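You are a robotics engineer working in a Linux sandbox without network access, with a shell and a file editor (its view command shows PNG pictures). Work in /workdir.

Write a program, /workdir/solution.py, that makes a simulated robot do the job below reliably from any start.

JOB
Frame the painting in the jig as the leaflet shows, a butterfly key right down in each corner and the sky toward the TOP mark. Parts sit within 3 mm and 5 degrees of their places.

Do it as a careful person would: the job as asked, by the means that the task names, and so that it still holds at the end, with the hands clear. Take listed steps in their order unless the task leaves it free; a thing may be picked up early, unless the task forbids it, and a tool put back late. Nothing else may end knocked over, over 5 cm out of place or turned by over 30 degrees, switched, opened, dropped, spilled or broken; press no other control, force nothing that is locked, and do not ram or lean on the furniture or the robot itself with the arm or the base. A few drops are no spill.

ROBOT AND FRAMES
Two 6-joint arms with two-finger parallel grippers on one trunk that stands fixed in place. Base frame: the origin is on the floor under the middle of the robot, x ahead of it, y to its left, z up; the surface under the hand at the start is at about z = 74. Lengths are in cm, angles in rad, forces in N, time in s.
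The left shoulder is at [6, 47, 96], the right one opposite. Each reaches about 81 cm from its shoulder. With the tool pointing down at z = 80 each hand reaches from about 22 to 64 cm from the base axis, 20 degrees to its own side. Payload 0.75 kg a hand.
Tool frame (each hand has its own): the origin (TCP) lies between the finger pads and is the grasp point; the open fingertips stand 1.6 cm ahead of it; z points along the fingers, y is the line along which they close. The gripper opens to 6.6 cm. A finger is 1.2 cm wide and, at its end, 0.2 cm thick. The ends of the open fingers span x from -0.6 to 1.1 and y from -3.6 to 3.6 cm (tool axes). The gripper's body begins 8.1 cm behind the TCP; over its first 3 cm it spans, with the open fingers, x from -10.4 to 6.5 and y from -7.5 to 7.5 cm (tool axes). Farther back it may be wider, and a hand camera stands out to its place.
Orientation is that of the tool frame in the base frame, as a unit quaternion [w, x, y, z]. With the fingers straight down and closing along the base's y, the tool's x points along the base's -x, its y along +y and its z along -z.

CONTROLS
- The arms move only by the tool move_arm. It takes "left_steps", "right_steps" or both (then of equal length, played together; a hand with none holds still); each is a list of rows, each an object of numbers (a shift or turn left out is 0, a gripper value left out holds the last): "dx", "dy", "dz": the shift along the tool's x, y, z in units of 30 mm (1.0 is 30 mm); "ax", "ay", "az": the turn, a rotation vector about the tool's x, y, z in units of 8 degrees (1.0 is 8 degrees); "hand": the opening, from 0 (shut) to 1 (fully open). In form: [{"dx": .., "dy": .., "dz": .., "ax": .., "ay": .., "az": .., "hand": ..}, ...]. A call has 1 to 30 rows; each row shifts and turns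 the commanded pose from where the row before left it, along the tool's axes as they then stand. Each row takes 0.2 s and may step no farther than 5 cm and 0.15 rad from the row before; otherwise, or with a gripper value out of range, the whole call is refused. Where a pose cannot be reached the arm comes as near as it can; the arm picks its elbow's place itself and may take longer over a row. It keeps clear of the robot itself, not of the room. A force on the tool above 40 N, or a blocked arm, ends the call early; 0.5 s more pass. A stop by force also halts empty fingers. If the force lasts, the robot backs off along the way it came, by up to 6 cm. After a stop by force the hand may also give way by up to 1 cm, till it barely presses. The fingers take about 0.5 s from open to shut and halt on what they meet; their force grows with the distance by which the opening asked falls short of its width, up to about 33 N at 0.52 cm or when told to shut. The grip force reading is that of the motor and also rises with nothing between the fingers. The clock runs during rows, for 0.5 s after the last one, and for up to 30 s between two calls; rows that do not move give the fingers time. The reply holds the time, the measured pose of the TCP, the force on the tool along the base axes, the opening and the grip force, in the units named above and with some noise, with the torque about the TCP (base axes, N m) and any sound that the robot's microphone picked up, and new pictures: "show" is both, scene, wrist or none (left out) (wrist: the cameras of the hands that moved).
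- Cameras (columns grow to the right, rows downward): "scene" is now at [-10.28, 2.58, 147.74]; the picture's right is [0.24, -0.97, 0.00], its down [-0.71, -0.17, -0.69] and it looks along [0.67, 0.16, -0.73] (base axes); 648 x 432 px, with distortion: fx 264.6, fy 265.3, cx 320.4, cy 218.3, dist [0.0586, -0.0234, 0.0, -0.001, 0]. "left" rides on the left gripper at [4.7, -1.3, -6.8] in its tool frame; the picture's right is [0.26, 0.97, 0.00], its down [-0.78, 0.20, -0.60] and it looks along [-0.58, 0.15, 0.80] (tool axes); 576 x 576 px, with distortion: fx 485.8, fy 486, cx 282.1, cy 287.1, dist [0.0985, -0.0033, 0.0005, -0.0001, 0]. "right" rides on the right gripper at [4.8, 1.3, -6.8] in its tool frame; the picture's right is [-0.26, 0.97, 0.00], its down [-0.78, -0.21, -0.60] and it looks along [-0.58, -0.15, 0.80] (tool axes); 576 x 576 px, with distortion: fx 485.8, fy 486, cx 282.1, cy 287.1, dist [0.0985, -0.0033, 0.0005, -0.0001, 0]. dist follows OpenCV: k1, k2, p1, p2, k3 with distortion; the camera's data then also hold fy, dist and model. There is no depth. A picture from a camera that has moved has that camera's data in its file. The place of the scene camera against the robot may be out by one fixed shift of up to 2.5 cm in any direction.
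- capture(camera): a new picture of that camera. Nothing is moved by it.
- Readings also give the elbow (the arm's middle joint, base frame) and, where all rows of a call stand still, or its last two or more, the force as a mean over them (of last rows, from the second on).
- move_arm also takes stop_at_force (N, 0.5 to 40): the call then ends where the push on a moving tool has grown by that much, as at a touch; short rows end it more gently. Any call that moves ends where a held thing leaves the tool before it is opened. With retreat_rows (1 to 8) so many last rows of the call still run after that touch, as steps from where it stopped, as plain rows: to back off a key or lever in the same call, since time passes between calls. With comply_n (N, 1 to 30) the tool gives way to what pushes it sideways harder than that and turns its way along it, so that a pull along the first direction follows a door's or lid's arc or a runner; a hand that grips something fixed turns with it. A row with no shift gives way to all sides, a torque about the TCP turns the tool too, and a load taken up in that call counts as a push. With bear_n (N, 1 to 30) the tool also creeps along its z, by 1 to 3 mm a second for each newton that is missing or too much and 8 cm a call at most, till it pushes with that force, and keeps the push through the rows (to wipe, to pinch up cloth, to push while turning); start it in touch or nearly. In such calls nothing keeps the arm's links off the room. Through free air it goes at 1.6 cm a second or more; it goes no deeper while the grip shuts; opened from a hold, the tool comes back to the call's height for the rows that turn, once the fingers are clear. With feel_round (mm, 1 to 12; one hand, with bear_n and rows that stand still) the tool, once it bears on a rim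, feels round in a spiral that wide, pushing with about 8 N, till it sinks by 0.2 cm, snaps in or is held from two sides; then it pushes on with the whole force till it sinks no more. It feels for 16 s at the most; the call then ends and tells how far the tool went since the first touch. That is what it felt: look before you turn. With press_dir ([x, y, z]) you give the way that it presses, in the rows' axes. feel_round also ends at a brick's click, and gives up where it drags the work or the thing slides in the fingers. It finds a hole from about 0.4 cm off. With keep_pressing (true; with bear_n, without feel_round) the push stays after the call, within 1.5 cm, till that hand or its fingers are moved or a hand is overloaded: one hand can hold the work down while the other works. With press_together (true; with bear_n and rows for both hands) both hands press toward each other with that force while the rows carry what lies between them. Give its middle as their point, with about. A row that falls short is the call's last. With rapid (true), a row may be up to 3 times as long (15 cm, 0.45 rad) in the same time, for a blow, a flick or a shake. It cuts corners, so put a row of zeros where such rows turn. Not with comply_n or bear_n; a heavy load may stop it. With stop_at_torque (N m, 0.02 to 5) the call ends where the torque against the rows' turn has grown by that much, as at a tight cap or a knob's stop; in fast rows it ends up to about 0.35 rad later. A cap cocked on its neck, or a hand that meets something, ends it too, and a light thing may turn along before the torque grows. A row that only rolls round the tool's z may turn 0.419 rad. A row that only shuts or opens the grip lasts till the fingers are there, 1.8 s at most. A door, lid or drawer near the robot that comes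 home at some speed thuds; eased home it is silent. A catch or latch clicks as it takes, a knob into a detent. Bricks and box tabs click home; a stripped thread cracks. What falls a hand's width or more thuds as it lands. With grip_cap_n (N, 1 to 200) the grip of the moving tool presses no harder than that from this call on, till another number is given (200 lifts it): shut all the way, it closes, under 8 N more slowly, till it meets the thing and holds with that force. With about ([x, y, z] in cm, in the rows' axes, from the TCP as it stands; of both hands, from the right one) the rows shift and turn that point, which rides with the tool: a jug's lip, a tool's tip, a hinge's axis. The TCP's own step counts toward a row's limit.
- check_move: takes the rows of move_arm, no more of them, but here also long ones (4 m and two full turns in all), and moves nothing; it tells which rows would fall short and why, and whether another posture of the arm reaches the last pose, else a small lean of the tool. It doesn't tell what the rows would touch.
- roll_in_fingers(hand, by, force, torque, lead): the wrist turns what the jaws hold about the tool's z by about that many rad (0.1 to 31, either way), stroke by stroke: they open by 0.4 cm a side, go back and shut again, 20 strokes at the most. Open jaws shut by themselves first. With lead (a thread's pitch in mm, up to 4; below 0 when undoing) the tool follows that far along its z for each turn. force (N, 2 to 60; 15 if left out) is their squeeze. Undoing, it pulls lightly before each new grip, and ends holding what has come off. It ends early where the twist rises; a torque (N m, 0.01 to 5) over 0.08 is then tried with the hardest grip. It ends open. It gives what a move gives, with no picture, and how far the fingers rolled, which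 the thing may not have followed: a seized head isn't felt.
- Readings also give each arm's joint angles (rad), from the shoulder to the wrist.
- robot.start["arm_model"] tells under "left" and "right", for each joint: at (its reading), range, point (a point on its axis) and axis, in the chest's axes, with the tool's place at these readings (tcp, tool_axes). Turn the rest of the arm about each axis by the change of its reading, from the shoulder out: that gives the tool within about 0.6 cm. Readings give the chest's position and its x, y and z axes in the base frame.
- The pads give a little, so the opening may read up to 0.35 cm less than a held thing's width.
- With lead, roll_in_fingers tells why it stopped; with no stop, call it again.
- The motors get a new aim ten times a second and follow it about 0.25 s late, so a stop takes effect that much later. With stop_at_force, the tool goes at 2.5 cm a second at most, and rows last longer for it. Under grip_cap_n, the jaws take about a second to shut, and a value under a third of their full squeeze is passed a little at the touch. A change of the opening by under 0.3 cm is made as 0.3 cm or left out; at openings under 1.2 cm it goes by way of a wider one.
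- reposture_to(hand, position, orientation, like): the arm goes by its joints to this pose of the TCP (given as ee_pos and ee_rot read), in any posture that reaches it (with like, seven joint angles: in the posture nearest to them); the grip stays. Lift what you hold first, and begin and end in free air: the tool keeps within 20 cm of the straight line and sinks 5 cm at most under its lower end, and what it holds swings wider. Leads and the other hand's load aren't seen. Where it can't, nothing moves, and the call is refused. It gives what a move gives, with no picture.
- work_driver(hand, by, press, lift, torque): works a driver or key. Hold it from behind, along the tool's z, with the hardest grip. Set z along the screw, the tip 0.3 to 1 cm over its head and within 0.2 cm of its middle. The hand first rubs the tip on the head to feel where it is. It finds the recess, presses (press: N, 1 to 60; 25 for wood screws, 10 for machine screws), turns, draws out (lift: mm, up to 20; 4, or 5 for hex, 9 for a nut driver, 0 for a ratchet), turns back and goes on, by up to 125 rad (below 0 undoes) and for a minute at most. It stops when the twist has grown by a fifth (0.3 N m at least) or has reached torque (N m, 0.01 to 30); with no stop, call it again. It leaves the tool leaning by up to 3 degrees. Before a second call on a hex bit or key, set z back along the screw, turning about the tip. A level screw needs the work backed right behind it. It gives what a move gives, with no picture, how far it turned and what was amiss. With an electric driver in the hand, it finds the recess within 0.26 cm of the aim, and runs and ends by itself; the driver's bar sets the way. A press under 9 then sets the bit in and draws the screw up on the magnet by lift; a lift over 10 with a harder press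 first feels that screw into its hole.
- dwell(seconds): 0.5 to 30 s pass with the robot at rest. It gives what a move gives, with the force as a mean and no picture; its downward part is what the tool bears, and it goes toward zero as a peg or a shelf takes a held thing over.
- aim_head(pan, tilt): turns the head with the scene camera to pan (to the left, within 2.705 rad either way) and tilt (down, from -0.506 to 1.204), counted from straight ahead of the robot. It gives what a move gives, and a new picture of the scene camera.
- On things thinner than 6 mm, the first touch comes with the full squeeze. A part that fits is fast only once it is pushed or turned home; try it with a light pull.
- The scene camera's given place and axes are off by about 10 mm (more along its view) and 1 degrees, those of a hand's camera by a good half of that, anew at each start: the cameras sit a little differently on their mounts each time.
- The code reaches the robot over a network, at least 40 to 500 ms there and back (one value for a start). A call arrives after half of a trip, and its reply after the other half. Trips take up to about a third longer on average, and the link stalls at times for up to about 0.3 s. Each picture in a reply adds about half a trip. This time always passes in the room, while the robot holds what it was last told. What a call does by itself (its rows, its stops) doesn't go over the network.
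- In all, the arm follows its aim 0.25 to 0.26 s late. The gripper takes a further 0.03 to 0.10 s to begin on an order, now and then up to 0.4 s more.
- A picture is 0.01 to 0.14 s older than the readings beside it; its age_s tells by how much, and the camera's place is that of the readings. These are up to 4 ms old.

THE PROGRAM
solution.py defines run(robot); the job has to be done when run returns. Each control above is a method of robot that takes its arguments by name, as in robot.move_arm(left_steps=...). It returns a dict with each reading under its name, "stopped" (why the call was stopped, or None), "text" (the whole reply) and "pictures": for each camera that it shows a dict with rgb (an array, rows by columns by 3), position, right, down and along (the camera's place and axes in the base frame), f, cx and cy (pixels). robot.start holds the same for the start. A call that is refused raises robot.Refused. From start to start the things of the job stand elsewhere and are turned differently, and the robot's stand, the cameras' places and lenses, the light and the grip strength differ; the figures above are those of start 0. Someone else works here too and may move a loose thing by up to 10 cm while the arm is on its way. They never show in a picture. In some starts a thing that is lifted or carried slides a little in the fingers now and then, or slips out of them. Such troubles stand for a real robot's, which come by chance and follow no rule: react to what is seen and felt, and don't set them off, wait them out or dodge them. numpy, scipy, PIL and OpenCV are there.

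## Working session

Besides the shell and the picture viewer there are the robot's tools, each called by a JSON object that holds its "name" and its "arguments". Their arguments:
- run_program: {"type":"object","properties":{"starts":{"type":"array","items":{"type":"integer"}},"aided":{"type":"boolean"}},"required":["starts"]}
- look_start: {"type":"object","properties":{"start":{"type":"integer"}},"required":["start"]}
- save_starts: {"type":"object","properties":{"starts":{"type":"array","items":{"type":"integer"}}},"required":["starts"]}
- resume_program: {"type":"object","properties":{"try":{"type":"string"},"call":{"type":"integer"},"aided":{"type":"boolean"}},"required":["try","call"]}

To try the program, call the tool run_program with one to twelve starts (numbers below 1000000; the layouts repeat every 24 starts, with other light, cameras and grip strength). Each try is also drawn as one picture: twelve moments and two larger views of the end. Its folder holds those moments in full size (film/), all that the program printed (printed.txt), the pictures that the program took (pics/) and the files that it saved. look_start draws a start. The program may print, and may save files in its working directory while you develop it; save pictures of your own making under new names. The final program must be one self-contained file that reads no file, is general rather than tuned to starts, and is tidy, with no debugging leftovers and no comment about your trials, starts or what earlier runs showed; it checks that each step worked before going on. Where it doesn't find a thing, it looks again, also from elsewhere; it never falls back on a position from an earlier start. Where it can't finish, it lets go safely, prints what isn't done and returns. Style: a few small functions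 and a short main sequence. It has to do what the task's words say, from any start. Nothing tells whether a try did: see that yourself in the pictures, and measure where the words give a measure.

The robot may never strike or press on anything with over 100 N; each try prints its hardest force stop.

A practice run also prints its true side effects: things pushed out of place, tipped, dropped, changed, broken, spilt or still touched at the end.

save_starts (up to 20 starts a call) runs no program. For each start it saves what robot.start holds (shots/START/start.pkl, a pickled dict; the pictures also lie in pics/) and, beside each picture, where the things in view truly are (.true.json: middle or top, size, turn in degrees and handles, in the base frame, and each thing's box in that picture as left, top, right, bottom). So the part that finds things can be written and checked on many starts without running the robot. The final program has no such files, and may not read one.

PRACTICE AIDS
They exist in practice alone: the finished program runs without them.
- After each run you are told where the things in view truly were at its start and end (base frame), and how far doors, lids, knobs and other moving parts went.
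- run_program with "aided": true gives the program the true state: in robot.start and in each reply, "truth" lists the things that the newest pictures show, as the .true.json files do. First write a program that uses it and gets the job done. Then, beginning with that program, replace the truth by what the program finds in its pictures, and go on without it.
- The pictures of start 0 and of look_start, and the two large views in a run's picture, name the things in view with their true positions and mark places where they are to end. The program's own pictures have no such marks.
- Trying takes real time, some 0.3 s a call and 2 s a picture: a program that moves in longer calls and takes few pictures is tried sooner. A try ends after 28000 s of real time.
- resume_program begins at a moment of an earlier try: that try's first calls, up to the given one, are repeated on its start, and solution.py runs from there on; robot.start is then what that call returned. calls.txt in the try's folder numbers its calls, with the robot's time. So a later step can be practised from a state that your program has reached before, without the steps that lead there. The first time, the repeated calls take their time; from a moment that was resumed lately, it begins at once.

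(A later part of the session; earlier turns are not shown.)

```bash
cd /workdir && cat src/i_plan.py src/j_search.py
```

```text
# ---------------------------------------------------------------- room for the hand

BODY = np.array([(x, y, -8.1) for x in (-2.5, 2.5) for y in (-7.5, -4, 0, 4, 7.5)]
                + [(x, y, z) for y in (-3, 0, 3) for x, z in (
                    (3.6, -4.85), (6.5, -6), (6.5, -8.5), (-6, -8.6), (-10.1, -9.6), (-10.4, -11.1))]
                + [(4.5 * np.cos(a), 4.5 * np.sin(a), z) for z in (-13, -17, -21) for a in np.arange(6) * np.pi / 3])
STAND = np.array([18.0, 85.5])  # the robot keeps its hands ahead of this x or above this z
SPARE = np.array([0.07, 0.04, 0.07, 0.07, 0.07, 0.07])  # kept free at the ends of each joint's range
LIFT = np.array([0, -1, 0, 0, 1, 0]) / 55  # joint turns that raise the tool by about 1 cm


def finger_points(gap):
    tip, root = FINGER.solids[0][:4], FINGER.solids[0][4:]
    blade = np.concatenate([tip + share * (root - tip) for share in (0, 0.1, 0.2, 0.35, 0.6, 1)])
    blade = np.r_[blade, [tip.mean(0)]] + [0, gap / 2, 0]
    return np.r_[blade, blade * [1, -1, 1]]


def carry_all(poses, points):
    return points @ poses[..., :3, :3].swapaxes(-1, -2) + poses[..., None, :3, 3]


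def over(heights, tools, points):
    """For each tool pose, the least height of some points of the tool over a map."""
    placed = carry_all(tools, points)
    return (placed[..., 2] - lookup(heights, placed)).min(-1)


def arm_over(heights, arm, q, tools):
    """The least height of the forearm over a map, or the hand's distance from the robot's stand if that is less."""
    joints = links(arm.sign, q)
    elbow, wrist = joints[2][..., :3, 3] + arm.error[SHOULDER], tools[..., :3, 3] - HAND * tools[..., :3, 2]
    line = wrist[..., None, :] + np.linspace(0, 1, 9)[:, None] * (elbow - wrist)[..., None, :]
    forearm = np.concatenate([line + side for side in ([3, 0, -4], [0, 3, -4], [0, -3, -4])], -2)
    hand = carry_all(joints[-1], np.r_[BODY, finger_points(OPEN)[::3]])
    return np.minimum((forearm[..., 2] - lookup(heights, forearm)).min(-1), (hand[..., ::2] - STAND).max(-1).min(-1))


def awkwardness(arm, room, tools, gap):
    """How hard each tool pose is to reach and how cramped it is; infinite where it cannot be had."""
    tight, easy, wide = room
    q = arm.rough_joints(tools)
    possible = within_limits(q, SPARE) & (q[..., 2] > 0.45) & (q[..., 4] > 0.35)
    q, tools, blades = q[possible], tools[possible], finger_points(gap)
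    body, roomy = (np.minimum(over(heights, tools, BODY), arm_over(heights, arm, q, tools))
                   for heights in (tight, wide))
    strains = np.maximum([q[:, 1] - 1.14, 0.85 - q[:, 2], 0.7 - q[:, 4], np.abs(q[:, 5]) - 2.75], 0)
    cost = ((40, 7, 5, 15) @ strains + np.clip(2 - roomy, 0, 2) + 5 * (roomy < 0.3)
            + 1.5 * (over(easy, tools, blades) < 0.05))
    costs = np.full(possible.shape, np.inf)
    costs[possible] = np.where((body > 0.8) & (over(tight, tools, blades) > 0.05), cost, np.inf)
    return costs


def park_pose(arm):
    return inverse(arm.sign, shift(26, 50 * arm.sign, 102) @ pointing(0, 0))


def travel(bench, arm, q, gap=None):
    """Go to joint readings, lifted as far as things on the way ask for, with the other arm parked."""
    for other in bench.arms:
        if other is not arm and np.abs(other.q - park_pose(other)).max() > 0.1:
            route(bench, other, park_pose(other))
    route(bench, arm, q, gap)


def route(bench, arm, q, gap=None):
    """Go to joint readings: up, across and down, as low as is safe."""
    tight, _, wide = bench.room()
    points = np.r_[BODY, finger_points(arm.gap), finger_points(arm.gap if gap is None else gap)]
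    if arm.held:
        points = np.r_[points, carry(arm.grip, arm.held.shape.points[::8])]

    def risk(stops):
        if not within_limits(stops[1:3]).all():
            return np.inf
        path = np.concatenate([np.linspace(a, b, n) for a, b, n in zip(stops, stops[1:], (4, 40, 4))])
        tools = arm.rough_tools(path)
        near = np.minimum(over(wide, tools, points), arm_over(wide, arm, path, tools))
        return (np.clip(1.5 - near[4:-4], 0, 4).sum() + 10 * np.clip(-over(tight, tools, points), 0, 2).sum()
                + 0.03 * (norm(stops[1] - stops[0]) + norm(stops[3] - stops[2])) / norm(LIFT))

    lifts = (0, 2, 4, 7, 11, 16, 24)
    stops = min((np.array([arm.q, arm.q + up * LIFT, q + down * LIFT, q]) for up in lifts for down in lifts), key=risk)
    arm.follow([stops[i] for i in (1, 2, 3) if (stops[i] != stops[i - 1]).any()], 3.0 if arm.held else 4.2, gap)


def vantage(bench, point, distance, arms, unlike=None):
    """An arm and joint readings from which its camera has a good view of a point, else a poorer one."""
    room = bench.room()
    roomy = cv2.dilate(room[2], disc(4 / CELL))
    for farther, steepest in ((1, 10), (1.2, 20), (1.45, 30), (1.8, 30)):
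        headings, tilts = (v.ravel() * DEG for v in np.meshgrid(range(0, 360, 20), range(-30, steepest + 1, 10)))
        choices = []
        for arm in arms:
            target = carry(arm.mount @ turn(0, 7 * DEG), [0, 0, distance * farther])
            tools = shift(*point) @ pointing(headings, tilts) @ shift(*-target)
            q = np.nan_to_num(arm.rough_joints(tools))
            costs = awkwardness(arm, room, tools, OPEN) + (tilts / DEG + 30) / 25 + 0.3 * np.abs(q - arm.q).sum(1)
            costs += 0.3 * np.clip(8 - over(roomy, tools, np.r_[BODY, finger_points(OPEN)]), 0, 10)
            if unlike is not None:
                costs += 4 * np.maximum(1 - np.abs(q - unlike).max(1) / 1.3, 0)
            choices.append((costs.min(), arm, q[costs.argmin()]))
        cost, arm, q = min(choices, key=lambda choice: choice[0])
        if np.isfinite(cost):
            return arm, q
    raise Trouble("no hand gets a view of that spot")


# ---------------------------------------------------------------- grips and routes

# The tool's pose in the part's frame, the width gripped, the opening on the way in, what speaks against it,
# and the rotation vector by which the closing fingers first turn the part.
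SQUARE = np.zeros(3)
Grip = namedtuple("Grip", "tool width opening cost skew", defaults=[SQUARE])
SIGHT = np.array([-0.29, 0, 0.96])  # coming in along this axis of the tool, the camera keeps its target in view


TILTS = (-40, -35, -30, -24, -18, -10, 0, 10, 20, 28, 35)


def grips_across(middle, offsets, width, opening, cost=0.0, tilts=TILTS, roll=0):
    """Grips that close along the y axis of a pose, the lower corners of the fingertips level with it."""
    grips = []
    for x, flip, tilt in itertools.product(offsets, (0, np.pi), tilts):
        lean = tilt * DEG
        tool = (middle @ shift(x) @ turn(0, roll * DEG) @ planar(0, 0, 0.5 * abs(np.sin(lean)), flip)
                @ shift(0.7 * np.tan(lean) - 0.06) @ pointing(0, lean) @ shift(*-TIP))
        grips.append(Grip(tool, width, opening, cost + (tilt / 32) ** 2 + max(tilt + 10, 0) / 14 + abs(x) / 4))
    return grips


def key_grips():
    """Grips across the waist and across the ends: deep ones, and ones that leave the foot free for the socket.

    At some tilts the latter give a poor view of the key, or a poor hold on it when it is pushed.
    """
    grips = []
    for yaw, width, opening, cost, good in ((0, 1.05, 2.4, 0.7, TILTS[5:]), (np.pi / 2, 2.17, 3.3, 0, TILTS[4:-1])):
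        poor = [tilt for tilt in TILTS if tilt not in good]
        for depth, extra, tilts in ((0.5, 0, (-45, *TILTS, 40, 45)), (0.72, 0.1, good), (0.72, 3 + 6 * cost, poor)):
            grips += grips_across(planar(0, 0, depth, yaw), (0,), width, opening, cost + extra, tilts)
    return grips


GRIPS = {RAILS.name: grips_across(shift(0, 1.5, 1.0), (-4.6, -1.4, 0, 1.4, 4.6), RAIL_FACE, 4.1)
         + grips_across(shift(0, 1.5, 0.78), (-1.4, 0, 1.4), 3.1, 4.6, 10, TILTS[1:9], 16)
         + grips_across(shift(0, 1.5, 1.17), (-1.4, 0, 1.4), 3.05, 4.4, 10, TILTS[1:9], -8),
         KEYS.name: key_grips(),
         BARNS.name: grips_across(shift(z=1.1), (-3, -1.5, 0, 1.5, 3), 5.85, OPEN),
         SPRUCES.name: grips_across(shift(z=1.48), (-1.5, 0, 1.5), 5.85, OPEN)}
ALL_ROUND = [Grip(shift(*KEY.middle) @ axes @ turn(2, flip) @ turn(1, angle * DEG) @ shift(*-TIP - (0, 0, short)),
                  width, width + 1.2, 6 * short + 2 * (width < 2))
             for axes, width in ((turn(2, np.pi / 2), 2.17), (np.eye(4), 1.1), (turn(0, np.pi / 2), KEY_HEIGHT))
             for flip in (0, np.pi) for angle in range(0, 360, 10) for short in (0, 0.35)]


def grips_all_round(key):
    """Grips on a key in whatever posture: across its ends, its waist or its faces, from any side that is up."""
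    uprights = key.pose[2, :3] @ np.array([grip.tool[:3, :3] for grip in ALL_ROUND])
    return [grip._replace(cost=grip.cost + 8 * (1 + down + abs(roll)))
            for grip, (_, roll, down) in zip(ALL_ROUND, uprights) if down < -0.7]


def skewed(grips, skew):
    return [grip._replace(skew=skew, opening=grip.opening + 2 * norm(skew)) for grip in grips]


def backed_off(tools, rise):
    """Tool poses drawn back along the line of sight until they are higher by `rise`."""
    way = tools[..., :3, :3] @ SIGHT
    moved = tools.copy()
    moved[..., :3, 3] += way * rise / way[..., 2:]
    return moved


def picking_costs(arm, room, pose, grips):
    """For each grip, the worst awkwardness on the way down to a part and up again."""
    costs = np.zeros(len(grips))
    for opening in {grip.opening for grip in grips}:
        some = np.array([grip.opening == opening for grip in grips])
        tools = pose @ np.array([grip.tool for grip in grips])[some]
        lows = np.array([tools, backed_off(tools, 1), backed_off(tools, 2), shift(z=3) @ tools])
        highs = np.array([backed_off(tools, 3.2), backed_off(tools, 6.5)])
        costs[some] = np.r_[awkwardness(arm, room, lows, opening), awkwardness(arm, room, highs, OPEN)].max(0)
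    return costs


def putting_costs(arm, room, pose, way, grips):
    """For each grip, the worst awkwardness on the way down to a pose."""
    costs = np.zeros(len(grips))
    stops = np.array([shift(z=3.3) @ pose @ shift(*way[0]), pose @ shift(*way[0]), pose @ shift(*way[1])])
    for width in {grip.width for grip in grips}:
        some = np.array([grip.width == width for grip in grips])
        tools = stops[:, None] @ np.array([grip.tool for grip in grips])[some]
        costs[some] = awkwardness(arm, room, tools, width + 0.6).max(0)
    return costs


def variants(place):
    """Ways to put a part down at its place, each with what speaks against it.

    A key goes in either way round. The top rail may lie askew, with one tip near its corner, to be pushed home.
    """
    ways = [(0, place)]
    if place.kind is KEYS:
        ways.append((0, place._replace(pose=place.pose @ turn(2, np.pi))))
    if place is TOP or place is BOTTOM:
        for end, angle in itertools.product((1, -1), (12, 17, 22, 27, 32)):
            askew = shift(end * (HALF - 0.3), 0.35) @ turn(2, -end * angle * DEG) @ shift(-end * HALF)
            ways.append((1.5 + angle / 12, straight_down(place._replace(pose=place.pose @ askew))))
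    return ways


def stopovers(bench, part, room, posture=np.eye(4)):
    """Free spots on the table where a part can be put down, in random order, each with what speaks against it."""
    posture = part.shape.lowered(posture, 0)
    spots = np.array([planar(x, y, TABLE, yaw * DEG) for x in np.arange(27, 66, 2.0)
                      for y in np.arange(-36, 37, 2.0) for yaw in range(0, 360, 15)])
    outline = carry(posture, np.r_[part.shape.points[::10], part.shape.corners]) * [1, 1, 0]
    inland = CELL * cv2.distanceTransform(bench.extent.astype(np.uint8), cv2.DIST_L2, 3)
    free = np.maximum(cv2.dilate(room[1], disc(0.75 / CELL)), 99 * (inland < 4))
    spots = spots[over(free, spots, outline[::4]) > -0.1]
    spots = RANDOM.permutation(spots[over(free, spots, outline) > -0.1])[:600]
    points = spots[:, :3, 3]
    costs = 0.25 * np.maximum(12 - lookup(inland, points), 0) + 0.04 * norm(points - part.middle(), axis=1)
    return [(cost, straight_down(Place("table", part.kind, pose, None, 0, ())))
            for cost, pose in zip(costs, inv(bench.jig.pose) @ spots @ posture)]


def rightings(key):
    """Postures in which to put a key down, and what speaks against each. It tips back the last bit by itself."""
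    up = key.pose[2, :3]
    axis, sense = (1, -np.sign(up[0])) if abs(up[0]) > abs(up[1]) + 0.3 else (0, 1 if up[1] > 0 else -1)
    return [(cost, turn(axis, sense * angle * DEG))
            for cost, angle in ((0, 0), (1, 15), (20, 90), (21, 105), (40, 180))]


DETOUR = 2.0  # what speaks against putting a part down on the way


def own_costs(bench, grips):
    """What speaks against each grip of an arm. After repeated setbacks chance has a say, so that others get a turn."""
    chance = 2 * np.clip(bench.setbacks[bench.unfilled()[0].name] - 1, 0, 4)
    return np.array([grip.cost for grip in grips]) + chance * (RANDOM.random(len(grips)) + RANDOM.random())


def legs(bench, part, place, detours, skew=SQUARE):
    """Possible next legs of a part's way, straight home or by way of the table, as (cost, part, arm, grip, place)."""
    grips, room = skewed(GRIPS[part.kind.name], skew), bench.room(without=part)
    picks, puts = [], []
    for arm in bench.arms:
        own = own_costs(bench, grips)
        picks.append(own + picking_costs(arm, room, part.spun(skew), grips))
        ways = [(extra + putting_costs(arm, room, bench.goal(way), way.way, grips), way)
                for extra, way in variants(place)]
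        puts.append(own + np.min([costs for costs, _ in ways], axis=0))
        for costs, way in ways * (not skew.any()):
            yield (picks[-1] + costs).min(), part, arm, grips[(picks[-1] + costs).argmin()], way
    for extra, stop in stopovers(bench, part, room)[:detours * np.isfinite(np.min(picks))]:
        pose = bench.goal(stop)
        second = min((costs + picking_costs(arm, room, pose, grips)).min() for arm, costs in zip(bench.arms, puts))
        for arm, pick_costs in zip(bench.arms, picks):
            first = pick_costs + putting_costs(arm, room, pose, stop.way, grips)
            yield first.min() + second + extra + DETOUR, part, arm, grips[first.argmin()], stop


def righting_cost(bench, room, pose):
    """How hard it is to take a key, once it rests, by a grip that lets the hand turn it toward upright."""
    key = Part(KEYS, KEY.resting(pose, TABLE), SEEN)
    grips = sorted(grips_all_round(key), key=lambda grip: grip.tool[2, 2])
    grips = [grip for grip in grips if grip.tool[2, 2] < grips[0].tool[2, 2] + 0.05]
    return min(picking_costs(arm, room, key.pose, grips).min() for arm in bench.arms)


def righting_legs(bench, key, skew):
    """Legs that bring a key which has fallen to a free spot on the table, and nearer to upright."""
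    room, grips = bench.room(without=key), skewed(grips_all_round(key), skew)
    for arm in bench.arms:
        picks = own_costs(bench, grips) + picking_costs(arm, room, key.spun(skew), grips)
< truncated lines 281-287 >
...in() + leaning + extra + onward, key, arm, usable[costs.argmin()], stop


def uprighting(part):
    return Rotation.align_vectors([[0, 0, 1]], [part.pose[:3, 2]])[0].as_rotvec()


def plan(bench, parts, place):
    """The part, arm, grip and place of the best next leg, or None. A key may be taken askew, if need be."""
    def best(options, good_enough=np.inf):
        cost, *leg = min(itertools.chain(*options), key=lambda leg: leg[0], default=[np.inf])
        return leg if cost < good_enough else None

    goal, astray = Body(place.kind.shape, bench.goal(place)), [b for b in bench.loose if not b.on_table()]
    parts = [part for part in parts if not overlaps(goal, [b for b in astray if b is not part])]
    upright = [part for part in parts if part.pose[2, 2] > (0.93 if part.kind is KEYS else 0)]
    keys = [part for part in parts if part.kind is KEYS]
    leg = best((legs(bench, part, place, 0) for part in upright), 7)
    for skew in np.outer([0, 12, -12, 24, -24, 35, -35, 45] if keys else [0], [0, 0, DEG]):
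        leg = (leg or best(legs(bench, part, place, 250, skew) for part in upright)
               or best(righting_legs(bench, key, skew) for key in keys))
    return leg or best(legs(bench, key, place, 250, uprighting(key)) for key in keys if 0.5 < key.pose[2, 2] < 0.99)


def set_aside(bench, arm):
    """A free spot on the table nearby where an arm can put down what it holds: flat, or else leaning a little."""
    part, = in_hand(arm)
    room, grip = bench.room(), Grip(inv(arm.grip), arm.gap, OPEN, 0)
    plumb = np.cross(grip.tool[:3, 2], (0, 0, -1))
    leanings = [(50 * share, screw(np.r_[0, 0, 0, share * plumb])) for share in (0, 0.3, 0.6, 1)]
    choices = [(leaning + extra + putting_costs(arm, room, bench.goal(stop), stop.way, [grip])[0], stop)
               for leaning, posture in leanings + rightings(part)[1:] * (part.kind is KEYS)
               for extra, stop in stopovers(bench, part, room, posture)]
    return min(choices, key=lambda choice: choice[0])[1]
# ---------------------------------------------------------------- searching

KINDS = (BARNS, SPRUCES, RAILS, KEYS)
LIKELY = {BARNS.name: 0.45, SPRUCES.name: 0.42, RAILS.name: 0.55, KEYS.name: 0.45}  # least score of a hint
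TURNS = {RAILS.name: (np.eye(4), shift(y=3.8) @ turn(2, np.pi)), KEYS.name: turn(2, np.arange(6) * 30 * DEG)}
LYING = [turn(2, yaw * DEG) @ turn(axis, np.pi / 2) for axis in (0, 1) for yaw in range(0, 360, 15)]
RISEN = [shift(z=rise) for rise in (0, 0.5, 1)]
LEANING = [shift(z=1) @ turn(axis, sense * angle * DEG) for sense in (1, -1)
           for axis, angle in ((0, 14), (0, 28), (0, 42), (1, 14), (1, 28))]
ANYHOW = [*LYING, *turn(2, np.arange(12) * 15 * DEG),
          *(screw(np.r_[0, 0, 0, spin]) for spin in Rotation.random(300, random_state=1).as_rotvec())]


def round_about(point, reach):
    return point[0] - reach, point[0] + reach, point[1] - reach, point[1] + reach


def quartered(count):
    """The jig given some quarter turns about the middle of its plate."""
    return shift(0.9) @ turn(2, count * np.pi / 2) @ shift(-0.9)


def find_jig(picture, area, extent):
    """The jig's pose as a picture shows it, or None."""
    guess = spot(picture, JIGS, area, extent, floor=TABLE + PLATE, most=1)[0][1]
    tries = []
    for pose in (guess @ quartered(count) for count in range(4)):
        modes = np.r_[wobble(pose, [0.8, 0.8, 0], [0, 0, 3 * DEG]), wobble(picture.pose, 1.0, 1.2 * DEG)]
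        fit = align([(picture, [Body(JIG, pose)], [])], modes)
        tries.append((fit.score + 0.04 * pose[0, 0], fit, pose))
    _, fit, pose = max(tries, key=lambda t: t[0])
    return fit.motion @ pose if matches(fit, 0.3) else None


def head_picture(bench):
    for arm in bench.arms:
        route(bench, arm, park_pose(arm))
    picture = Picture(bench.robot.aim_head(pan=0.0, tilt=0.85)["pictures"]["scene"])
    picture.pose = bench.head_fix @ picture.pose
    return picture


def survey(bench, picture):
    """Note from the head's picture where parts seem to lie and what else stands about."""
    bench.loose = [part for part in bench.loose if part.doubt <= SEEN]
    bench.extent = area = table_extent(picture)
    for kind in KINDS:
        if kind is KEYS:
            bench.obstacles = obstacle_heights(picture, bench.extent, bench.bodies())
            area = area & (bench.obstacles < TABLE + 0.5)
        for _ in range(bench.missing(kind) + 2 * (kind is KEYS and bench.missing(kind) > 0)):
            score, pose = spot(picture, kind, WORKTOP, area, bench.bodies(), most=1)[0]
            if score > LIKELY[kind.name]:
                bench.loose.append(Part(kind, pose, GLIMPSED))


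def meet_jig(bench, arm):
    """Let an arm learn from two or more views of the jig where it stands toward it."""
    views, last = 0, None
    for _ in range(6):
        last = vantage(bench, bench.jig.pose[:3, 3], 36 - 8 * (views > 0), [arm], last)[1]
        travel(bench, arm, last, OPEN)
        picture = arm.look()
        picture.blank(fingers(arm.tool(), arm.gap))
        if not views:
            seen = find_jig(picture, round_about(bench.jig.pose[:2, 3], 12), bench.extent | True)
            if seen is None:
                continue
            count = round(wrap(yaw_of(seen) - yaw_of(bench.jig.pose)) / (np.pi / 2))
            bench.jig = Body(JIG, bench.jig.pose @ quartered(count))
            arm.learn(picture, align_from(picture, bench.jig, seen))
        check_hand(bench, arm, picture)
        views += picture.anchored
        if views == 2:
            return
    raise DeadEnd(f"the {arm.side} hand does not make out the jig")


def align_from(picture, body, seen):
    """The fit of a body that is known to show at about some other pose."""
    fit = align([(picture, [Body(body.shape, seen)], [])], wobble(seen, 0.2, 0.5 * DEG))
    return fit._replace(motion=fit.motion @ seen @ inv(body.pose), weight=fit.weight / 100)


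def get_bearings(bench):
    """Measure the hands' cameras, find the jig and the parts with the head, and let both arms meet the jig."""
    for arm in bench.arms:
        arm.regain()
        arm.find_mount()
    for _ in range(3):
        picture = head_picture(bench)
        seen = find_jig(picture, WORKTOP, table_extent(picture))
        if seen is not None:
            break
    else:
        raise DeadEnd("the jig is not to be seen")
    bench.jig = Body(JIG, flattened(seen, TABLE + PLATE))
    bench.head_fix = bench.jig.pose @ inv(seen)
    picture.pose = bench.head_fix @ picture.pose
    survey(bench, picture)
    for arm in bench.arms:
        meet_jig(bench, arm)


def key_guesses(picture, middle, ways, most, spreads=()):
    """Those of some ways for a key to lie near a point that fit a picture's edges best, each at its best spot.

    For each of the spreads, the best ways so far are varied by angles of that size.
    """
    steps = np.array(list(itertools.product(range(-20, 21, 2), repeat=2)))

    def rated(way):
        pose = shift(*middle) @ way @ shift(*-KEY.middle)
        outline = Outline(picture, [Body(KEY, pose)], [], np.eye(4))
        merits = picture.edge_sum(picture.project(outline.points) + steps[:, None], outline.bins, 2)
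        there = picture.on_plane(picture.project(middle) + steps[merits.argmax()], middle[2])[0]
        return merits.max() / (len(outline.points) + 10), way, shift(*there - middle) @ pose

    def best(ways, count):
        return sorted(map(rated, ways), key=lambda rating: -rating[0])[:count]

    found = best(ways, 3 * most)
    for spread in spreads:
        spins = [screw(np.r_[0, 0, 0, spin]) for spin in RANDOM.normal(size=(20, 3)) * spread * DEG]
        found = [best([way, *spins @ way], 1)[0] for _, way, _ in found]
    return [pose for *_, pose in best([way for _, way, _ in found], most)]


def rail_guesses(picture, near, most):
    """Those level poses of a rail near a point, on the plate or on other rails, that fit a picture's edges best."""
    across = np.arange(-10, 10.1, 0.5)
    steps = np.array(list(itertools.product(across, across, (0.3, RAIL_TOP))))

    def rated(yaw):
        pose = planar(*near[:2], TABLE + PLATE, yaw) @ shift(*-RAIL.middle[:2])
        outline = Outline(picture, [Body(RAIL, pose)], [], np.eye(4))
        few = slice(None, None, 1 + len(outline.points) // 80)
        merits = picture.edge_sum(picture.project(outline.points[few] + steps[:, None]), outline.bins[few], 8)
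        return merits.max() / (len(outline.bins[few]) + 10), shift(*steps[merits.argmax()]) @ pose

    return [pose for _, pose in sorted(map(rated, np.arange(0, 360, 5) * DEG), key=lambda rating: -rating[0])[:most]]


def first_guesses(picture, part):
    """Poses on the table from which to match a part that has been spotted by its colour."""
    guesses = [part.pose @ start for start in TURNS.get(part.kind.name, [np.eye(4)])]
    if part.kind is KEYS:
        guesses += [KEY.lowered(pose, TABLE) for pose in key_guesses(picture, part.middle(), LYING, 3)]
    return guesses


def look_at(bench, point, distance, unlike=None):
    arm, q = vantage(bench, point, distance, bench.arms, unlike)
    travel(bench, arm, q, OPEN)
    return arm, observe(bench, arm)


def note_parts(bench, arm, picture, area):
    """Note afresh all parts that lie on the table in full view."""
    def in_view(part):
        return in_sight(picture, part, 12) > 0.8

    bench.loose = [part for part in bench.loose if not in_view(part)
                   or part.doubt <= SEEN and (not part.on_table() or check_part(bench, arm, picture, part))]
    for kind in KINDS:
        known = bench.known()
        for score, pose in spot(picture, kind, area, bench.extent, known, most=4):
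            part = Part(kind, pose, 1.0)
            if score > 0.8 * LIKELY[kind.name] and in_view(part) and not overlaps(part, known, 0.4):
                hints = [b for b in bench.loose if b.doubt > SEEN and (overlaps(part, [b]) or overlaps(b, [part]))]
                bench.loose = [b for b in bench.loose if b not in hints]
                found = check_part(bench, arm, picture, part, first_guesses(picture, part))
                bench.loose += [part] if found else hints
                known += [part] * found


def inspect(bench, point, distance):
    """Look for parts round a spot on the table, if a hand can."""
    try:
        arm, picture = look_at(bench, (*point[:2], TABLE), distance)
    except Trouble:
        return
    note_parts(bench, arm, picture, round_about(point, 0.7 * distance))


def odd_spots(bench, picture, odd, near, most=9):
    """Points, just over whatever lies there, where a picture has most oddities."""
    odd = cv2.GaussianBlur(odd.astype(np.float32), (0, 0), 14)
    floors = raised(np.full_like(bench.obstacles, TABLE), bench.known())
    points = np.dstack([GRID, floors + 0.7])[bench.extent & (bench.obstacles < TABLE + 0.5)]
    points = points[(np.abs(picture.project(points) - picture.size / 2) < picture.size / 2 - 20).all(1)]
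    u, v = picture.project(points).round().astype(int).T
    merits = odd[v, u] / (1 + norm(points - near, axis=1) / 8)
    for _ in range(most * (len(points) > 0)):
        yield points[merits.argmax()]
        merits[norm(points - points[merits.argmax()], axis=1) < 1.8] = -1


def fallen_guesses(bench, picture, lost):
    """Sets of poses from which to match a part that has fallen: at an empty place, or anyhow and on anything."""
    kind, near = lost.kind, lost.middle()
    for place in bench.unfilled():
        if place.kind is kind and set(bench.fitted) >= {rail.name for rail in place.rails}:
            if apart(bench.goal(place), lost.pose) < 6:
                yield 0.4, [bench.goal(place) @ way for way in RISEN + LEANING * (kind is KEYS)]
    mask, rest = unexplained(bench, picture), copy.copy(picture)
    rest.maps = {1: picture.edge_map(1) * mask}
    if kind is KEYS:
        odd = rest.edge_map(1).max(0) ** 2 + 0.3 * (pale_on_rails(bench, picture) & mask)
        for middle in odd_spots(bench, picture, odd, near):
            yield 0.8, key_guesses(rest, middle, ANYHOW, 4, (9, 4))
    elif kind is RAILS:
        for guess in rail_guesses(rest, near, 5):
            yield 0.6, [guess]
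    else:
        alike = [body for body in bench.known() if body.shape is PANEL]
        for _, pose in spot(picture, kind, round_about(near, 14), bench.extent, alike, TABLE + PLATE, 2):
            yield 1.0, [shift(z=rise) @ pose for rise in (0, 0.8, 1.8)]


def find_fallen(bench, lost):
    """Look from several sides for a part that has fallen, so that it is in nobody's way unseen. Tells if it shows."""
    before, last = bench.known(), None
    for distance in (20, 26, 22, 30) if lost.kind is KEYS else (28, 34, 28):
        arm, picture = look_at(bench, (*lost.middle()[:2], TABLE + PLATE), distance, last)
        note_parts(bench, arm, picture, round_about(lost.middle(), 0.7 * distance))
        for doubt, guesses in fallen_guesses(bench, picture, lost):
            part = Part(lost.kind, guesses[0], doubt)
            if bench.missing(lost.kind) > 0 and check_part(bench, arm, picture, part, guesses, flat=False):
                bench.loose.append(part)
                if not part.on_table():
                    return True
        new = [part for part in bench.known() if part.shape is lost.shape and not any(part is b for b in before)]
        if bench.missing(lost.kind) <= 0 or any(p.pose[2, 2] < 0.9 or apart(p.pose, lost.pose) < 5 for p in new):
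            return True
        last = arm.q
    return False


def follow_hints(bench, kind):
    for hint in [part for part in bench.loose if part.kind is kind and part.doubt > SEEN]:
        if hint in bench.loose and bench.missing(kind) > 0:
            bench.loose.remove(hint)
            inspect(bench, hint.middle(), 20 if kind is KEYS else 27)


def searches(bench, kind):
    """Look ever harder for a kind of part, pausing after each step: by the hints at hand, with the head, everywhere.

    A new find calls for a new survey, since the head may have taken it for an obstacle.
    """
    sweep = sorted(itertools.product((35, 51, 67), range(-36, 37, 18)), key=lambda p: norm(p - bench.lost_at[:2]))
    surveyed = None
    while sweep:
        follow_hints(bench, kind)
        yield [part for part in bench.loose if part.kind is kind and part.doubt <= SEEN]
        if surveyed is None or bench.missing(kind) < surveyed:
            surveyed = bench.missing(kind)
            survey(bench, head_picture(bench))
        else:
            inspect(bench, sweep.pop(0), 30)
    yield [part for part in bench.loose if part.kind is kind and part.doubt <= SEEN]


def next_leg(bench, place):
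    """The next leg toward filling a place. What lies in the jig or askew goes first."""
    for parts in searches(bench, place.kind):
        if leg := plan(bench, [part for part in parts if not part.on_table()], place) or plan(bench, parts, place):
            return leg
    raise DeadEnd(f"no {place.kind.name} is to be had")
```

```bash
cd /workdir && cat src/k_skills.py src/z_main.py
```

```text
# ---------------------------------------------------------------- picking and putting

def rise(arm, height=3.0):
    """Lift the tool straight up, or as nearly so as the arm can."""
    try:
        stops = [arm.joints(shift(z=share * height) @ arm.tool()) for share in (0.5, 1)]
    except Trouble:
        stops = [np.clip(arm.q + height * LIFT, LOWEST + 0.03, HIGHEST - 0.03)]
    arm.follow(stops, 1.0)


def feel_table(arm):
    """Lower the open fingertips lightly onto the table, which tells how high the hand is."""
    tips, start = finger_points(arm.gap), arm.tool()
    heights = carry(start, tips)[:, 2]
    lowest = tips[heights < heights.min() + 0.1].mean(0)
    arm.slide(shift(z=TABLE - 0.9 - heights.min()) @ start, 0.4)
    arm.learn_height(lowest, TABLE - 0.04)
    arm.slide(start)


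def loosen(arm):
    """Ease the grip for a moment, so that a key can settle: upright on its floor, or into the socket below it."""
    arm.fingers_to(arm.gap + 0.6)
    arm.fingers_to(0)


def close_on(arm, part, grip):
    """Shut the fingers on a part. Tells whether they hold it as planned."""
    try:
        arm.fingers_to(0)
        if part.kind is KEYS and not grip.skew.any():
            loosen(arm)
    except Trouble:
        return False
    return arm.gap > 0.6 and abs(arm.gap + 0.05 - grip.width) < 0.4 + 2 * norm(grip.skew)


def see_again(bench, arm, part):
    """Look whether a part still lies about where it did, and measure it anew."""
    picture, before = observe(bench, arm), part.pose
    if not check_part(bench, arm, picture, part):
        bench.lose(part)
        raise Trouble(f"the {part.kind.name} is not where it was")
    if apart(before, part.pose) > 2 or norm(between(before, part.pose)[3:]) > 15 * DEG:
        raise Trouble(f"the {part.kind.name} has moved")


def straddle(bench, arm, part, grip):
    """Bring the open fingers to both sides of a part, looking twice on the way down."""
    way = (part.spun(grip.skew) @ grip.tool)[:3, :3] @ SIGHT
    glide = Glide(arm, lambda: part.spun(grip.skew) @ grip.tool, way)
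    depth = carry(part.pose, part.shape.corners)[:, 2].max() - carry(glide.pose(0), finger_points(0))[:, 2].min()
    far, near, hover = np.array([6.5, 3.2, min(depth + 0.4, 2.2)]) / -way[2]
    travel(bench, arm, arm.joints(glide.pose(far)), OPEN)
    for stop, gap in ((near, OPEN), (hover, grip.opening)):
        see_again(bench, arm, part)
        glide.to(stop, gap)
    if part.on_table() and (part.kind is KEYS or abs(grip.tool[2, 1]) > 0.2):
        feel_table(arm)
        glide.to(hover)
        check_part(bench, arm, observe(bench, arm), part)
    glide.settle(hover, 0.12)
    glide.on(hover)
    if glide.miss(0)[1] > 0.15:
        glide.on(0)


def pick(bench, arm, part, grip):
    """Take a part and lift it."""
    straddle(bench, arm, part, grip)
    if not close_on(arm, part, grip):
        arm.fingers_to(grip.opening)
        rise(arm)
        raise Trouble(f"the grip on the {part.kind.name} failed")
    bench.loose.remove(part)
    arm.held = part
    arm.grip = arm.taken = inv(arm.tool()) @ part.spun(grip.skew)
    rise(arm)


def line_up(bench, arm, glide, hover, slack):
    """Bring the held part to the start of its last stretch, until a picture shows it right there."""
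    corners, grip, heights = arm.held.shape.corners, arm.grip, bench.room()[0]
    for attempt in range(12):
        if over(heights, glide.pose(0), BODY) < 0.2:
            raise Trouble(f"the {arm.held.kind.name} sits so that the hand has no room to put it down")
        glide.to(hover)
        if glide.miss(hover, carry(arm.grip, corners))[0] < 1.5 * slack + 0.01 * attempt:
            observe(bench, arm)
        if glide.blocked > 1 or abs(between(grip, arm.grip)[3]) > 12 * DEG:
            raise Trouble(f"something is in the way of the {arm.held.kind.name}")
        beside, above = glide.miss(hover, carry(arm.grip, corners))
        if beside < slack + 0.01 * attempt and -0.15 < above < 0.3:
            return
    raise Trouble(f"the {arm.held.kind.name} cannot be lined up")


def come_near(bench, arm, glide, hover):
    """Bring the held part toward the start of its last stretch, looking twice on the way."""
    travel(bench, arm, arm.joints(glide.pose(hover + 3.3)))
    observe(bench, arm)
    glide.to(hover + 1.2)
    observe(bench, arm)


def look_past(bench, arm):
    """Draw back, and look from both sides at what the held part has hidden."""
    rise(arm, 4.0)
    arm.unsettle()
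    for q in arm.rough_joints(arm.tool() @ np.array([shift(y=2.5), shift(y=-2.5)])):
        if within_limits(q, SPARE):
            travel(bench, arm, q)
            observe(bench, arm)


def lower_key(bench, arm, glide, hover, place):
    """Push the held key into its socket until the fingertips meet the rails. One held by its waist may drop in, too."""
    rim = bench.goal(place)[2, 3] + RAIL_TOP - SOCKET_FLOOR
    for _ in range(4):
        line_up(bench, arm, glide, hover, place.slack)
        glide.on(hover, force=15)
        observe(bench, arm)
        if carry(arm.tool(), finger_points(arm.gap))[:, 2].min() < rim + 0.2:
            return arm.held.pose[2, 3] < rim - 0.15
        if arm.gap < 1.6:
            line_up(bench, arm, glide, hover, place.slack)
            loosen(arm)
            observe(bench, arm)
            if glide.miss(0)[1] < 0.33:
                return True
    return False


def lower(bench, arm, glide, hover, place):
    """Set the held part down. Where it meets something on the way, have a better look and try again."""
    for attempt in range(3):
        if attempt:
            look_past(bench, arm)
            come_near(bench, arm, glide, hover)
        line_up(bench, arm, glide, hover, place.slack)
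        glide.on(hover, (0.1 + place.slack / 2) * (place.way[1][2] == 0))
        if glide.miss(0)[1] < max(0.25, 1.5 * place.slack):
            return True
    return False


def put(bench, arm, place):
    """Bring the held part in along its way, watching both it and its place, and let go once it is down."""
    first, last = np.array(place.way)
    observe(bench, arm)
    glide = Glide(arm, lambda: bench.goal(place) @ shift(*last) @ inv(arm.grip),
                  bench.goal(place)[:3, :3] @ (last - first))
    hover = norm(last - first)
    come_near(bench, arm, glide, hover)
    if not (lower_key if place.kind is KEYS and place.rails else lower)(bench, arm, glide, hover, place):
        raise Trouble(f"the {place.kind.name} does not go in")
    part = let_go(bench, arm)
    if place.name == "table":
        part.pose = part.shape.resting(part.pose, TABLE)


def let_go(bench, arm):
    """Open the fingers a little and draw them up. Tells the part that they held."""
    part, = in_hand(arm)
    arm.held = None
    bench.loose.append(part)
    arm.fingers_to(min(arm.gap + 1.1, OPEN))
    rise(arm)
    return part


# ---------------------------------------------------------------- pushing and pressing

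def prods(steepness):
    """Orientations of the shut fingers, with the tip at the origin, and what speaks against each."""
    heading, lean, roll = (v.ravel() * DEG for v in np.meshgrid(
        np.arange(0, 360, 15), (0, 8, 16, 24, 30, 36, 42), np.arange(0, 360, 90)))
    tools = pointing(heading, lean) @ turn(2, roll)
    view = np.arccos(-(tools[:, :3, :3] @ [-0.6, 0, 0.8])[:, 2])
    tools = tools @ shift(*-TIP)
    tools[:, 2, 3] -= over(np.zeros((1, 1)), tools, finger_points(0))
    return tools, steepness * (lean / (30 * DEG)) ** 2 + view / (40 * DEG)


def best_prod(bench, part, spots, tools, costs):
    """The arm and orientation that suit best to bring the fingertips to all of some spots."""
    room, choices = bench.room(without=part), []
    poses = np.array([shift(*point) @ tools for point in spots])
    for arm in bench.arms:
        total = costs + awkwardness(arm, room, poses, 0).max(0)
        total += 0.15 * np.nan_to_num(np.abs(arm.rough_joints(poses[0]) - arm.q).sum(1))
        choices.append((total.min(), arm, tools[total.argmin()]))
    cost, arm, tool = min(choices, key=lambda choice: choice[0])
    if not np.isfinite(cost):
        raise Trouble(f"no hand can get at the {part.kind.name} to push it")
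    return arm, tool


def press(bench, part, top, force):
    """Press a point of a part straight down with the shut fingertips. Tells the arm and how low they got."""
    arm, tool = best_prod(bench, part, [top + (0, 0, 4), top + (0, 0, 0.1)], *prods(2))
    corners = carry(tool, finger_points(0))
    lowest = corners[corners[:, 2] < 0.08].mean(0)
    glide = Glide(arm, lambda: shift(*top - lowest) @ tool, np.array([0, 0, -1.0]))
    travel(bench, arm, arm.joints(glide.pose(4)), 0)
    observe(bench, arm)
    glide.to(1.8)
    glide.to(0.5)
    glide.settle(0.5, 0.15)
    glide.on(0.5, 0.2)
    height = arm.bear(carry(inv(tool), lowest), force)
    rise(arm)
    return arm, height


def tips_of(bench, rail, place):
    """The two tips of a rail, in the frame of its place."""
    return carry(inv(bench.goal(place)) @ rail.pose, [(-HALF, 0, 0), (HALF, 0, 0)])


def can_be_pushed(bench, part, place):
    """Whether a part is a rail that lies too far in, or has its mitres free."""
    mitres_free = place.name in (TOP.name, BOTTOM.name) and not {LEFT.name, RIGHT.name} & set(bench.fitted)
    return part.kind is RAILS and (tips_of(bench, part, place)[:, 1].max() > 0.15 or mitres_free)


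def where_to_push(tips):
    """A point on a rail's inner face or on a mitre, the normal there, and the tip that is nearer to its place."""
    if tips[:, 1].max() > 0.15:
        end = 1 if tips[1, 1] > tips[0, 1] else -1
        face, normal = np.array([1.3 * end, RAIL_FACE, 1.0]), np.array([0, 1, 0])
    else:
        end = np.sign(tips[:, 0].sum())
        face, normal = np.array([6.65 * end, 2.4, 1.0]), np.array([end, 1, 0]) / np.sqrt(2)
    return face, normal, np.array([-end * HALF, 0, 0])


def swing(start, goal, pivot):
    """Poses on the way to a goal, turning about a point of the part while that point goes straight."""
    twist = np.r_[carry(goal, pivot) - carry(start, pivot), 0, 0, wrap(yaw_of(goal) - yaw_of(start))]
    return [screw(twist * share, carry(start, pivot)) @ start for share in np.linspace(0, 1, 5)]


def push_rail(bench, rail, place):
    """Slide a rail toward its place with the shut fingertips. Tells the arm."""
    goal, (tools, costs) = bench.goal(place), prods(0.5)
    face, normal, pivot = where_to_push(tips_of(bench, rail, place))
    spots = [carry(pose, face + 0.3 * normal) for pose in swing(rail.pose, goal, pivot)[::2]]
    arm, tool = best_prod(bench, rail, [carry(rail.pose, face + normal) + (0, 0, 3), *spots],
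                          tools, costs + 3 * np.abs(tools[:, 2, 0]))

    def touching(pose, clear=0.0):
        blade, outward = carry(tool, finger_points(0)), pose[:3, :3] @ normal
        low = blade[blade[:, 2] < 0.7]
        contact = low[(low @ outward).argmin()] * [1, 1, 0]
        return shift(*carry(pose, face) - contact + clear * outward) @ tool

    travel(bench, arm, arm.joints(shift(z=3) @ touching(rail.pose, 0.5)), 0)
    expect(bench, arm, observe(bench, arm), rail)
    arm.slide(touching(rail.pose, 0.5))
    for pose in swing(rail.pose, goal, pivot)[1:]:
        arm.slide(touching(pose), 0.4)
    if normal[0] == 0:
        arm.slide(touching(goal, -0.2), 0.4)
    arm.slide(touching(goal, 0.3))
    rise(arm)
    return arm


def locate(bench, arm, part, place, doubt):
    """Measure how a part lies at its place: from where the hand is, else from farther off."""
    if arm.gap < OPEN - 0.3:
        arm.fingers_to(OPEN)
    picture = observe(bench, arm)
    for distance in (16, 24, None):
        if check_in_jig(bench, picture, part, bench.goal(place)[2, 3], doubt):
            return
        if distance:
            arm, picture = look_at(bench, part.middle(), distance, arm.q)
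    bench.lose(part)
    raise Trouble(f"the {part.kind.name} is not where it was put")


def misfit(bench, part, place):
    """How far a part's worst corner is beside its place, and how far above it."""
    goals = [bench.goal(place) @ turn(2, half) for half in (0, np.pi * (part.kind is KEYS))]
    offs = [carry(part.pose, part.shape.corners) - carry(goal, part.shape.corners) for goal in goals]
    return min((norm(off[:, :2], axis=1).max(), off[:, 2].max()) for off in offs)


def seat_key(bench, arm, key, place):
    """Press a key until the fingertips feel its top as low as it can be, and see that it is there."""
    for force in (18, 26, 33):
        top = carry(bench.goal(place), (0, 0, KEY_HEIGHT))
        arm, height = press(bench, key, top + (0, 0, 0.2), force)
        key.pose = shift(z=max(height - top[2], 0)) @ bench.goal(place)
        if height - top[2] < 0.17:
            break
    locate(bench, arm, key, place, 0.08)
    return -0.35 < height - top[2] < 0.2 and misfit(bench, key, place)[0] < 0.3


def seat_flat(bench, arm, part, place):
    """Push or press a rail or a panel until it is seen to lie flat in its place."""
    pressed, doubt = 0, 0.25
    for _ in range(6):
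        locate(bench, arm, part, place, doubt)
        beside, above = misfit(bench, part, place)
        if above < (0.3 if part.kind is RAILS else 0.17):
            part.pose = flattened(part.pose, bench.goal(place)[2, 3])
            if beside < 0.24 or not can_be_pushed(bench, part, place):
                return beside < 0.36
            arm, doubt = push_rail(bench, part, place), 0.5
            part.pose = bench.goal(place)
        elif beside < 0.45 and pressed < 2:
            pressed += 1
            top = np.array([0, 1.5 * (part.kind is RAILS), part.shape.size[2]])
            arm, height = press(bench, part, carry(part.pose, top), 8 + 6 * pressed)
            if part.shape is PANEL and height < carry(bench.goal(place), top)[2] + 0.05:
                part.pose = bench.goal(place)
                return True
        else:
            break
    return False


# ---------------------------------------------------------------- the job

def nearly_home(bench, part, place):
    """Whether a part lies so near to a place that a push may do."""
    beside, above = misfit(bench, part, place)
    return (part.kind is place.kind and part.doubt <= SEEN
            and beside < 0.45 and above < (1.25 if part.kind is KEYS else 0.75))


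def bring(bench, place):
    """Put a part down at its place, by way of the table if need be. Tells the arm and the part."""
    for part in bench.loose:
        there = not part.on_table() and nearly_home(bench, part, place)
        if there and not (part.misfits and plan(bench, [part], place)):
            return bench.arms[0], part
    for _ in range(6):
        part, arm, grip, way = next_leg(bench, place)
        pick(bench, arm, part, grip)
        put(bench, arm, way)
        if way.name == place.name:
            return arm, part
    raise Trouble(f"the {place.kind.name} cannot be handed on")


def seat(bench, arm, part, place):
    """See to it that a part sits right at its place, and note it as fitted."""
    if not (seat_key if part.kind is KEYS else seat_flat)(bench, arm, part, place):
        part.misfits += 1
        if part.misfits < 3 or not nearly_home(bench, part, place):
            raise Trouble(f"the {place.name} does not sit right")
        print(f"The {place.name} may not sit quite right.")
    bench.loose.remove(part)
    bench.fitted[place.name] = part


def review(bench, places):
    """Seat some parts anew, for they may have been knocked."""
    for place in places:
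        bench.loose.append(bench.fitted.pop(place.name))
        seat(bench, bench.arms[0], bench.loose[-1], place)


def empty_hands(bench):
    """Leave both hands empty and clear of things. Tells whether a part had to be set aside."""
    holding = False
    for arm in bench.arms:
        if arm.held and arm.slipped:
            bench.lose(let_go(bench, arm))
        elif arm.tool()[2, 3] < TABLE + 6.3:
            rise(arm)
        if arm.held:
            put(bench, arm, set_aside(bench, arm))
            holding = True
    return holding


def fill_next(bench):
    """Clear up after any trouble, then fill the first place that is empty."""
    if empty_hands(bench):
        review(bench, bench.unkeyed())
    while bench.fallen:
        lost = bench.fallen.pop()
        bench.unfound.append(lost)
        if bench.missing(lost.kind) <= 0 or find_fallen(bench, lost):
            bench.unfound.remove(lost)
    place = bench.unfilled()[0]
    seat(bench, *bring(bench, place), place)
    if not bench.unfilled():
        review(bench, [other for other in PICTURE if other is not place])


def note_trouble(bench, trouble):
    """Count a setback. What was lost and not found may be in the way, or be needed now, so it is sought again."""
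    print(f"At the {bench.unfilled()[0].name}: {trouble}")
    bench.setbacks[bench.unfilled()[0].name] += 1
    if isinstance(trouble, DeadEnd) or any(arm.held and not arm.slipped for arm in bench.arms):
        bench.fallen, bench.unfound = bench.fallen + bench.unfound, []


def withdraw(bench):
    """Put down whatever is held, and park both arms."""
    for _ in range(3):
        try:
            empty_hands(bench)
            for arm in bench.arms:
                route(bench, arm, park_pose(arm))
            return
        except (Trouble, ValueError) as trouble:
            print("On withdrawing:", trouble)


def run(robot):
    """Fill the places in the leaflet's order, taking setbacks in stride up to a point."""
    bench, patience, ready = Bench(robot), 24, False
    while bench.unfilled() and patience > 0:
        try:
            if not ready:
                get_bearings(bench)
                ready = True
            fill_next(bench)
        except (Trouble, ValueError) as trouble:
            note_trouble(bench, trouble)
            patience -= 9 if isinstance(trouble, DeadEnd) else 1
    withdraw(bench)
    if bench.unfilled():
        print("Not done:", ", ".join(place.name for place in bench.unfilled()))
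```

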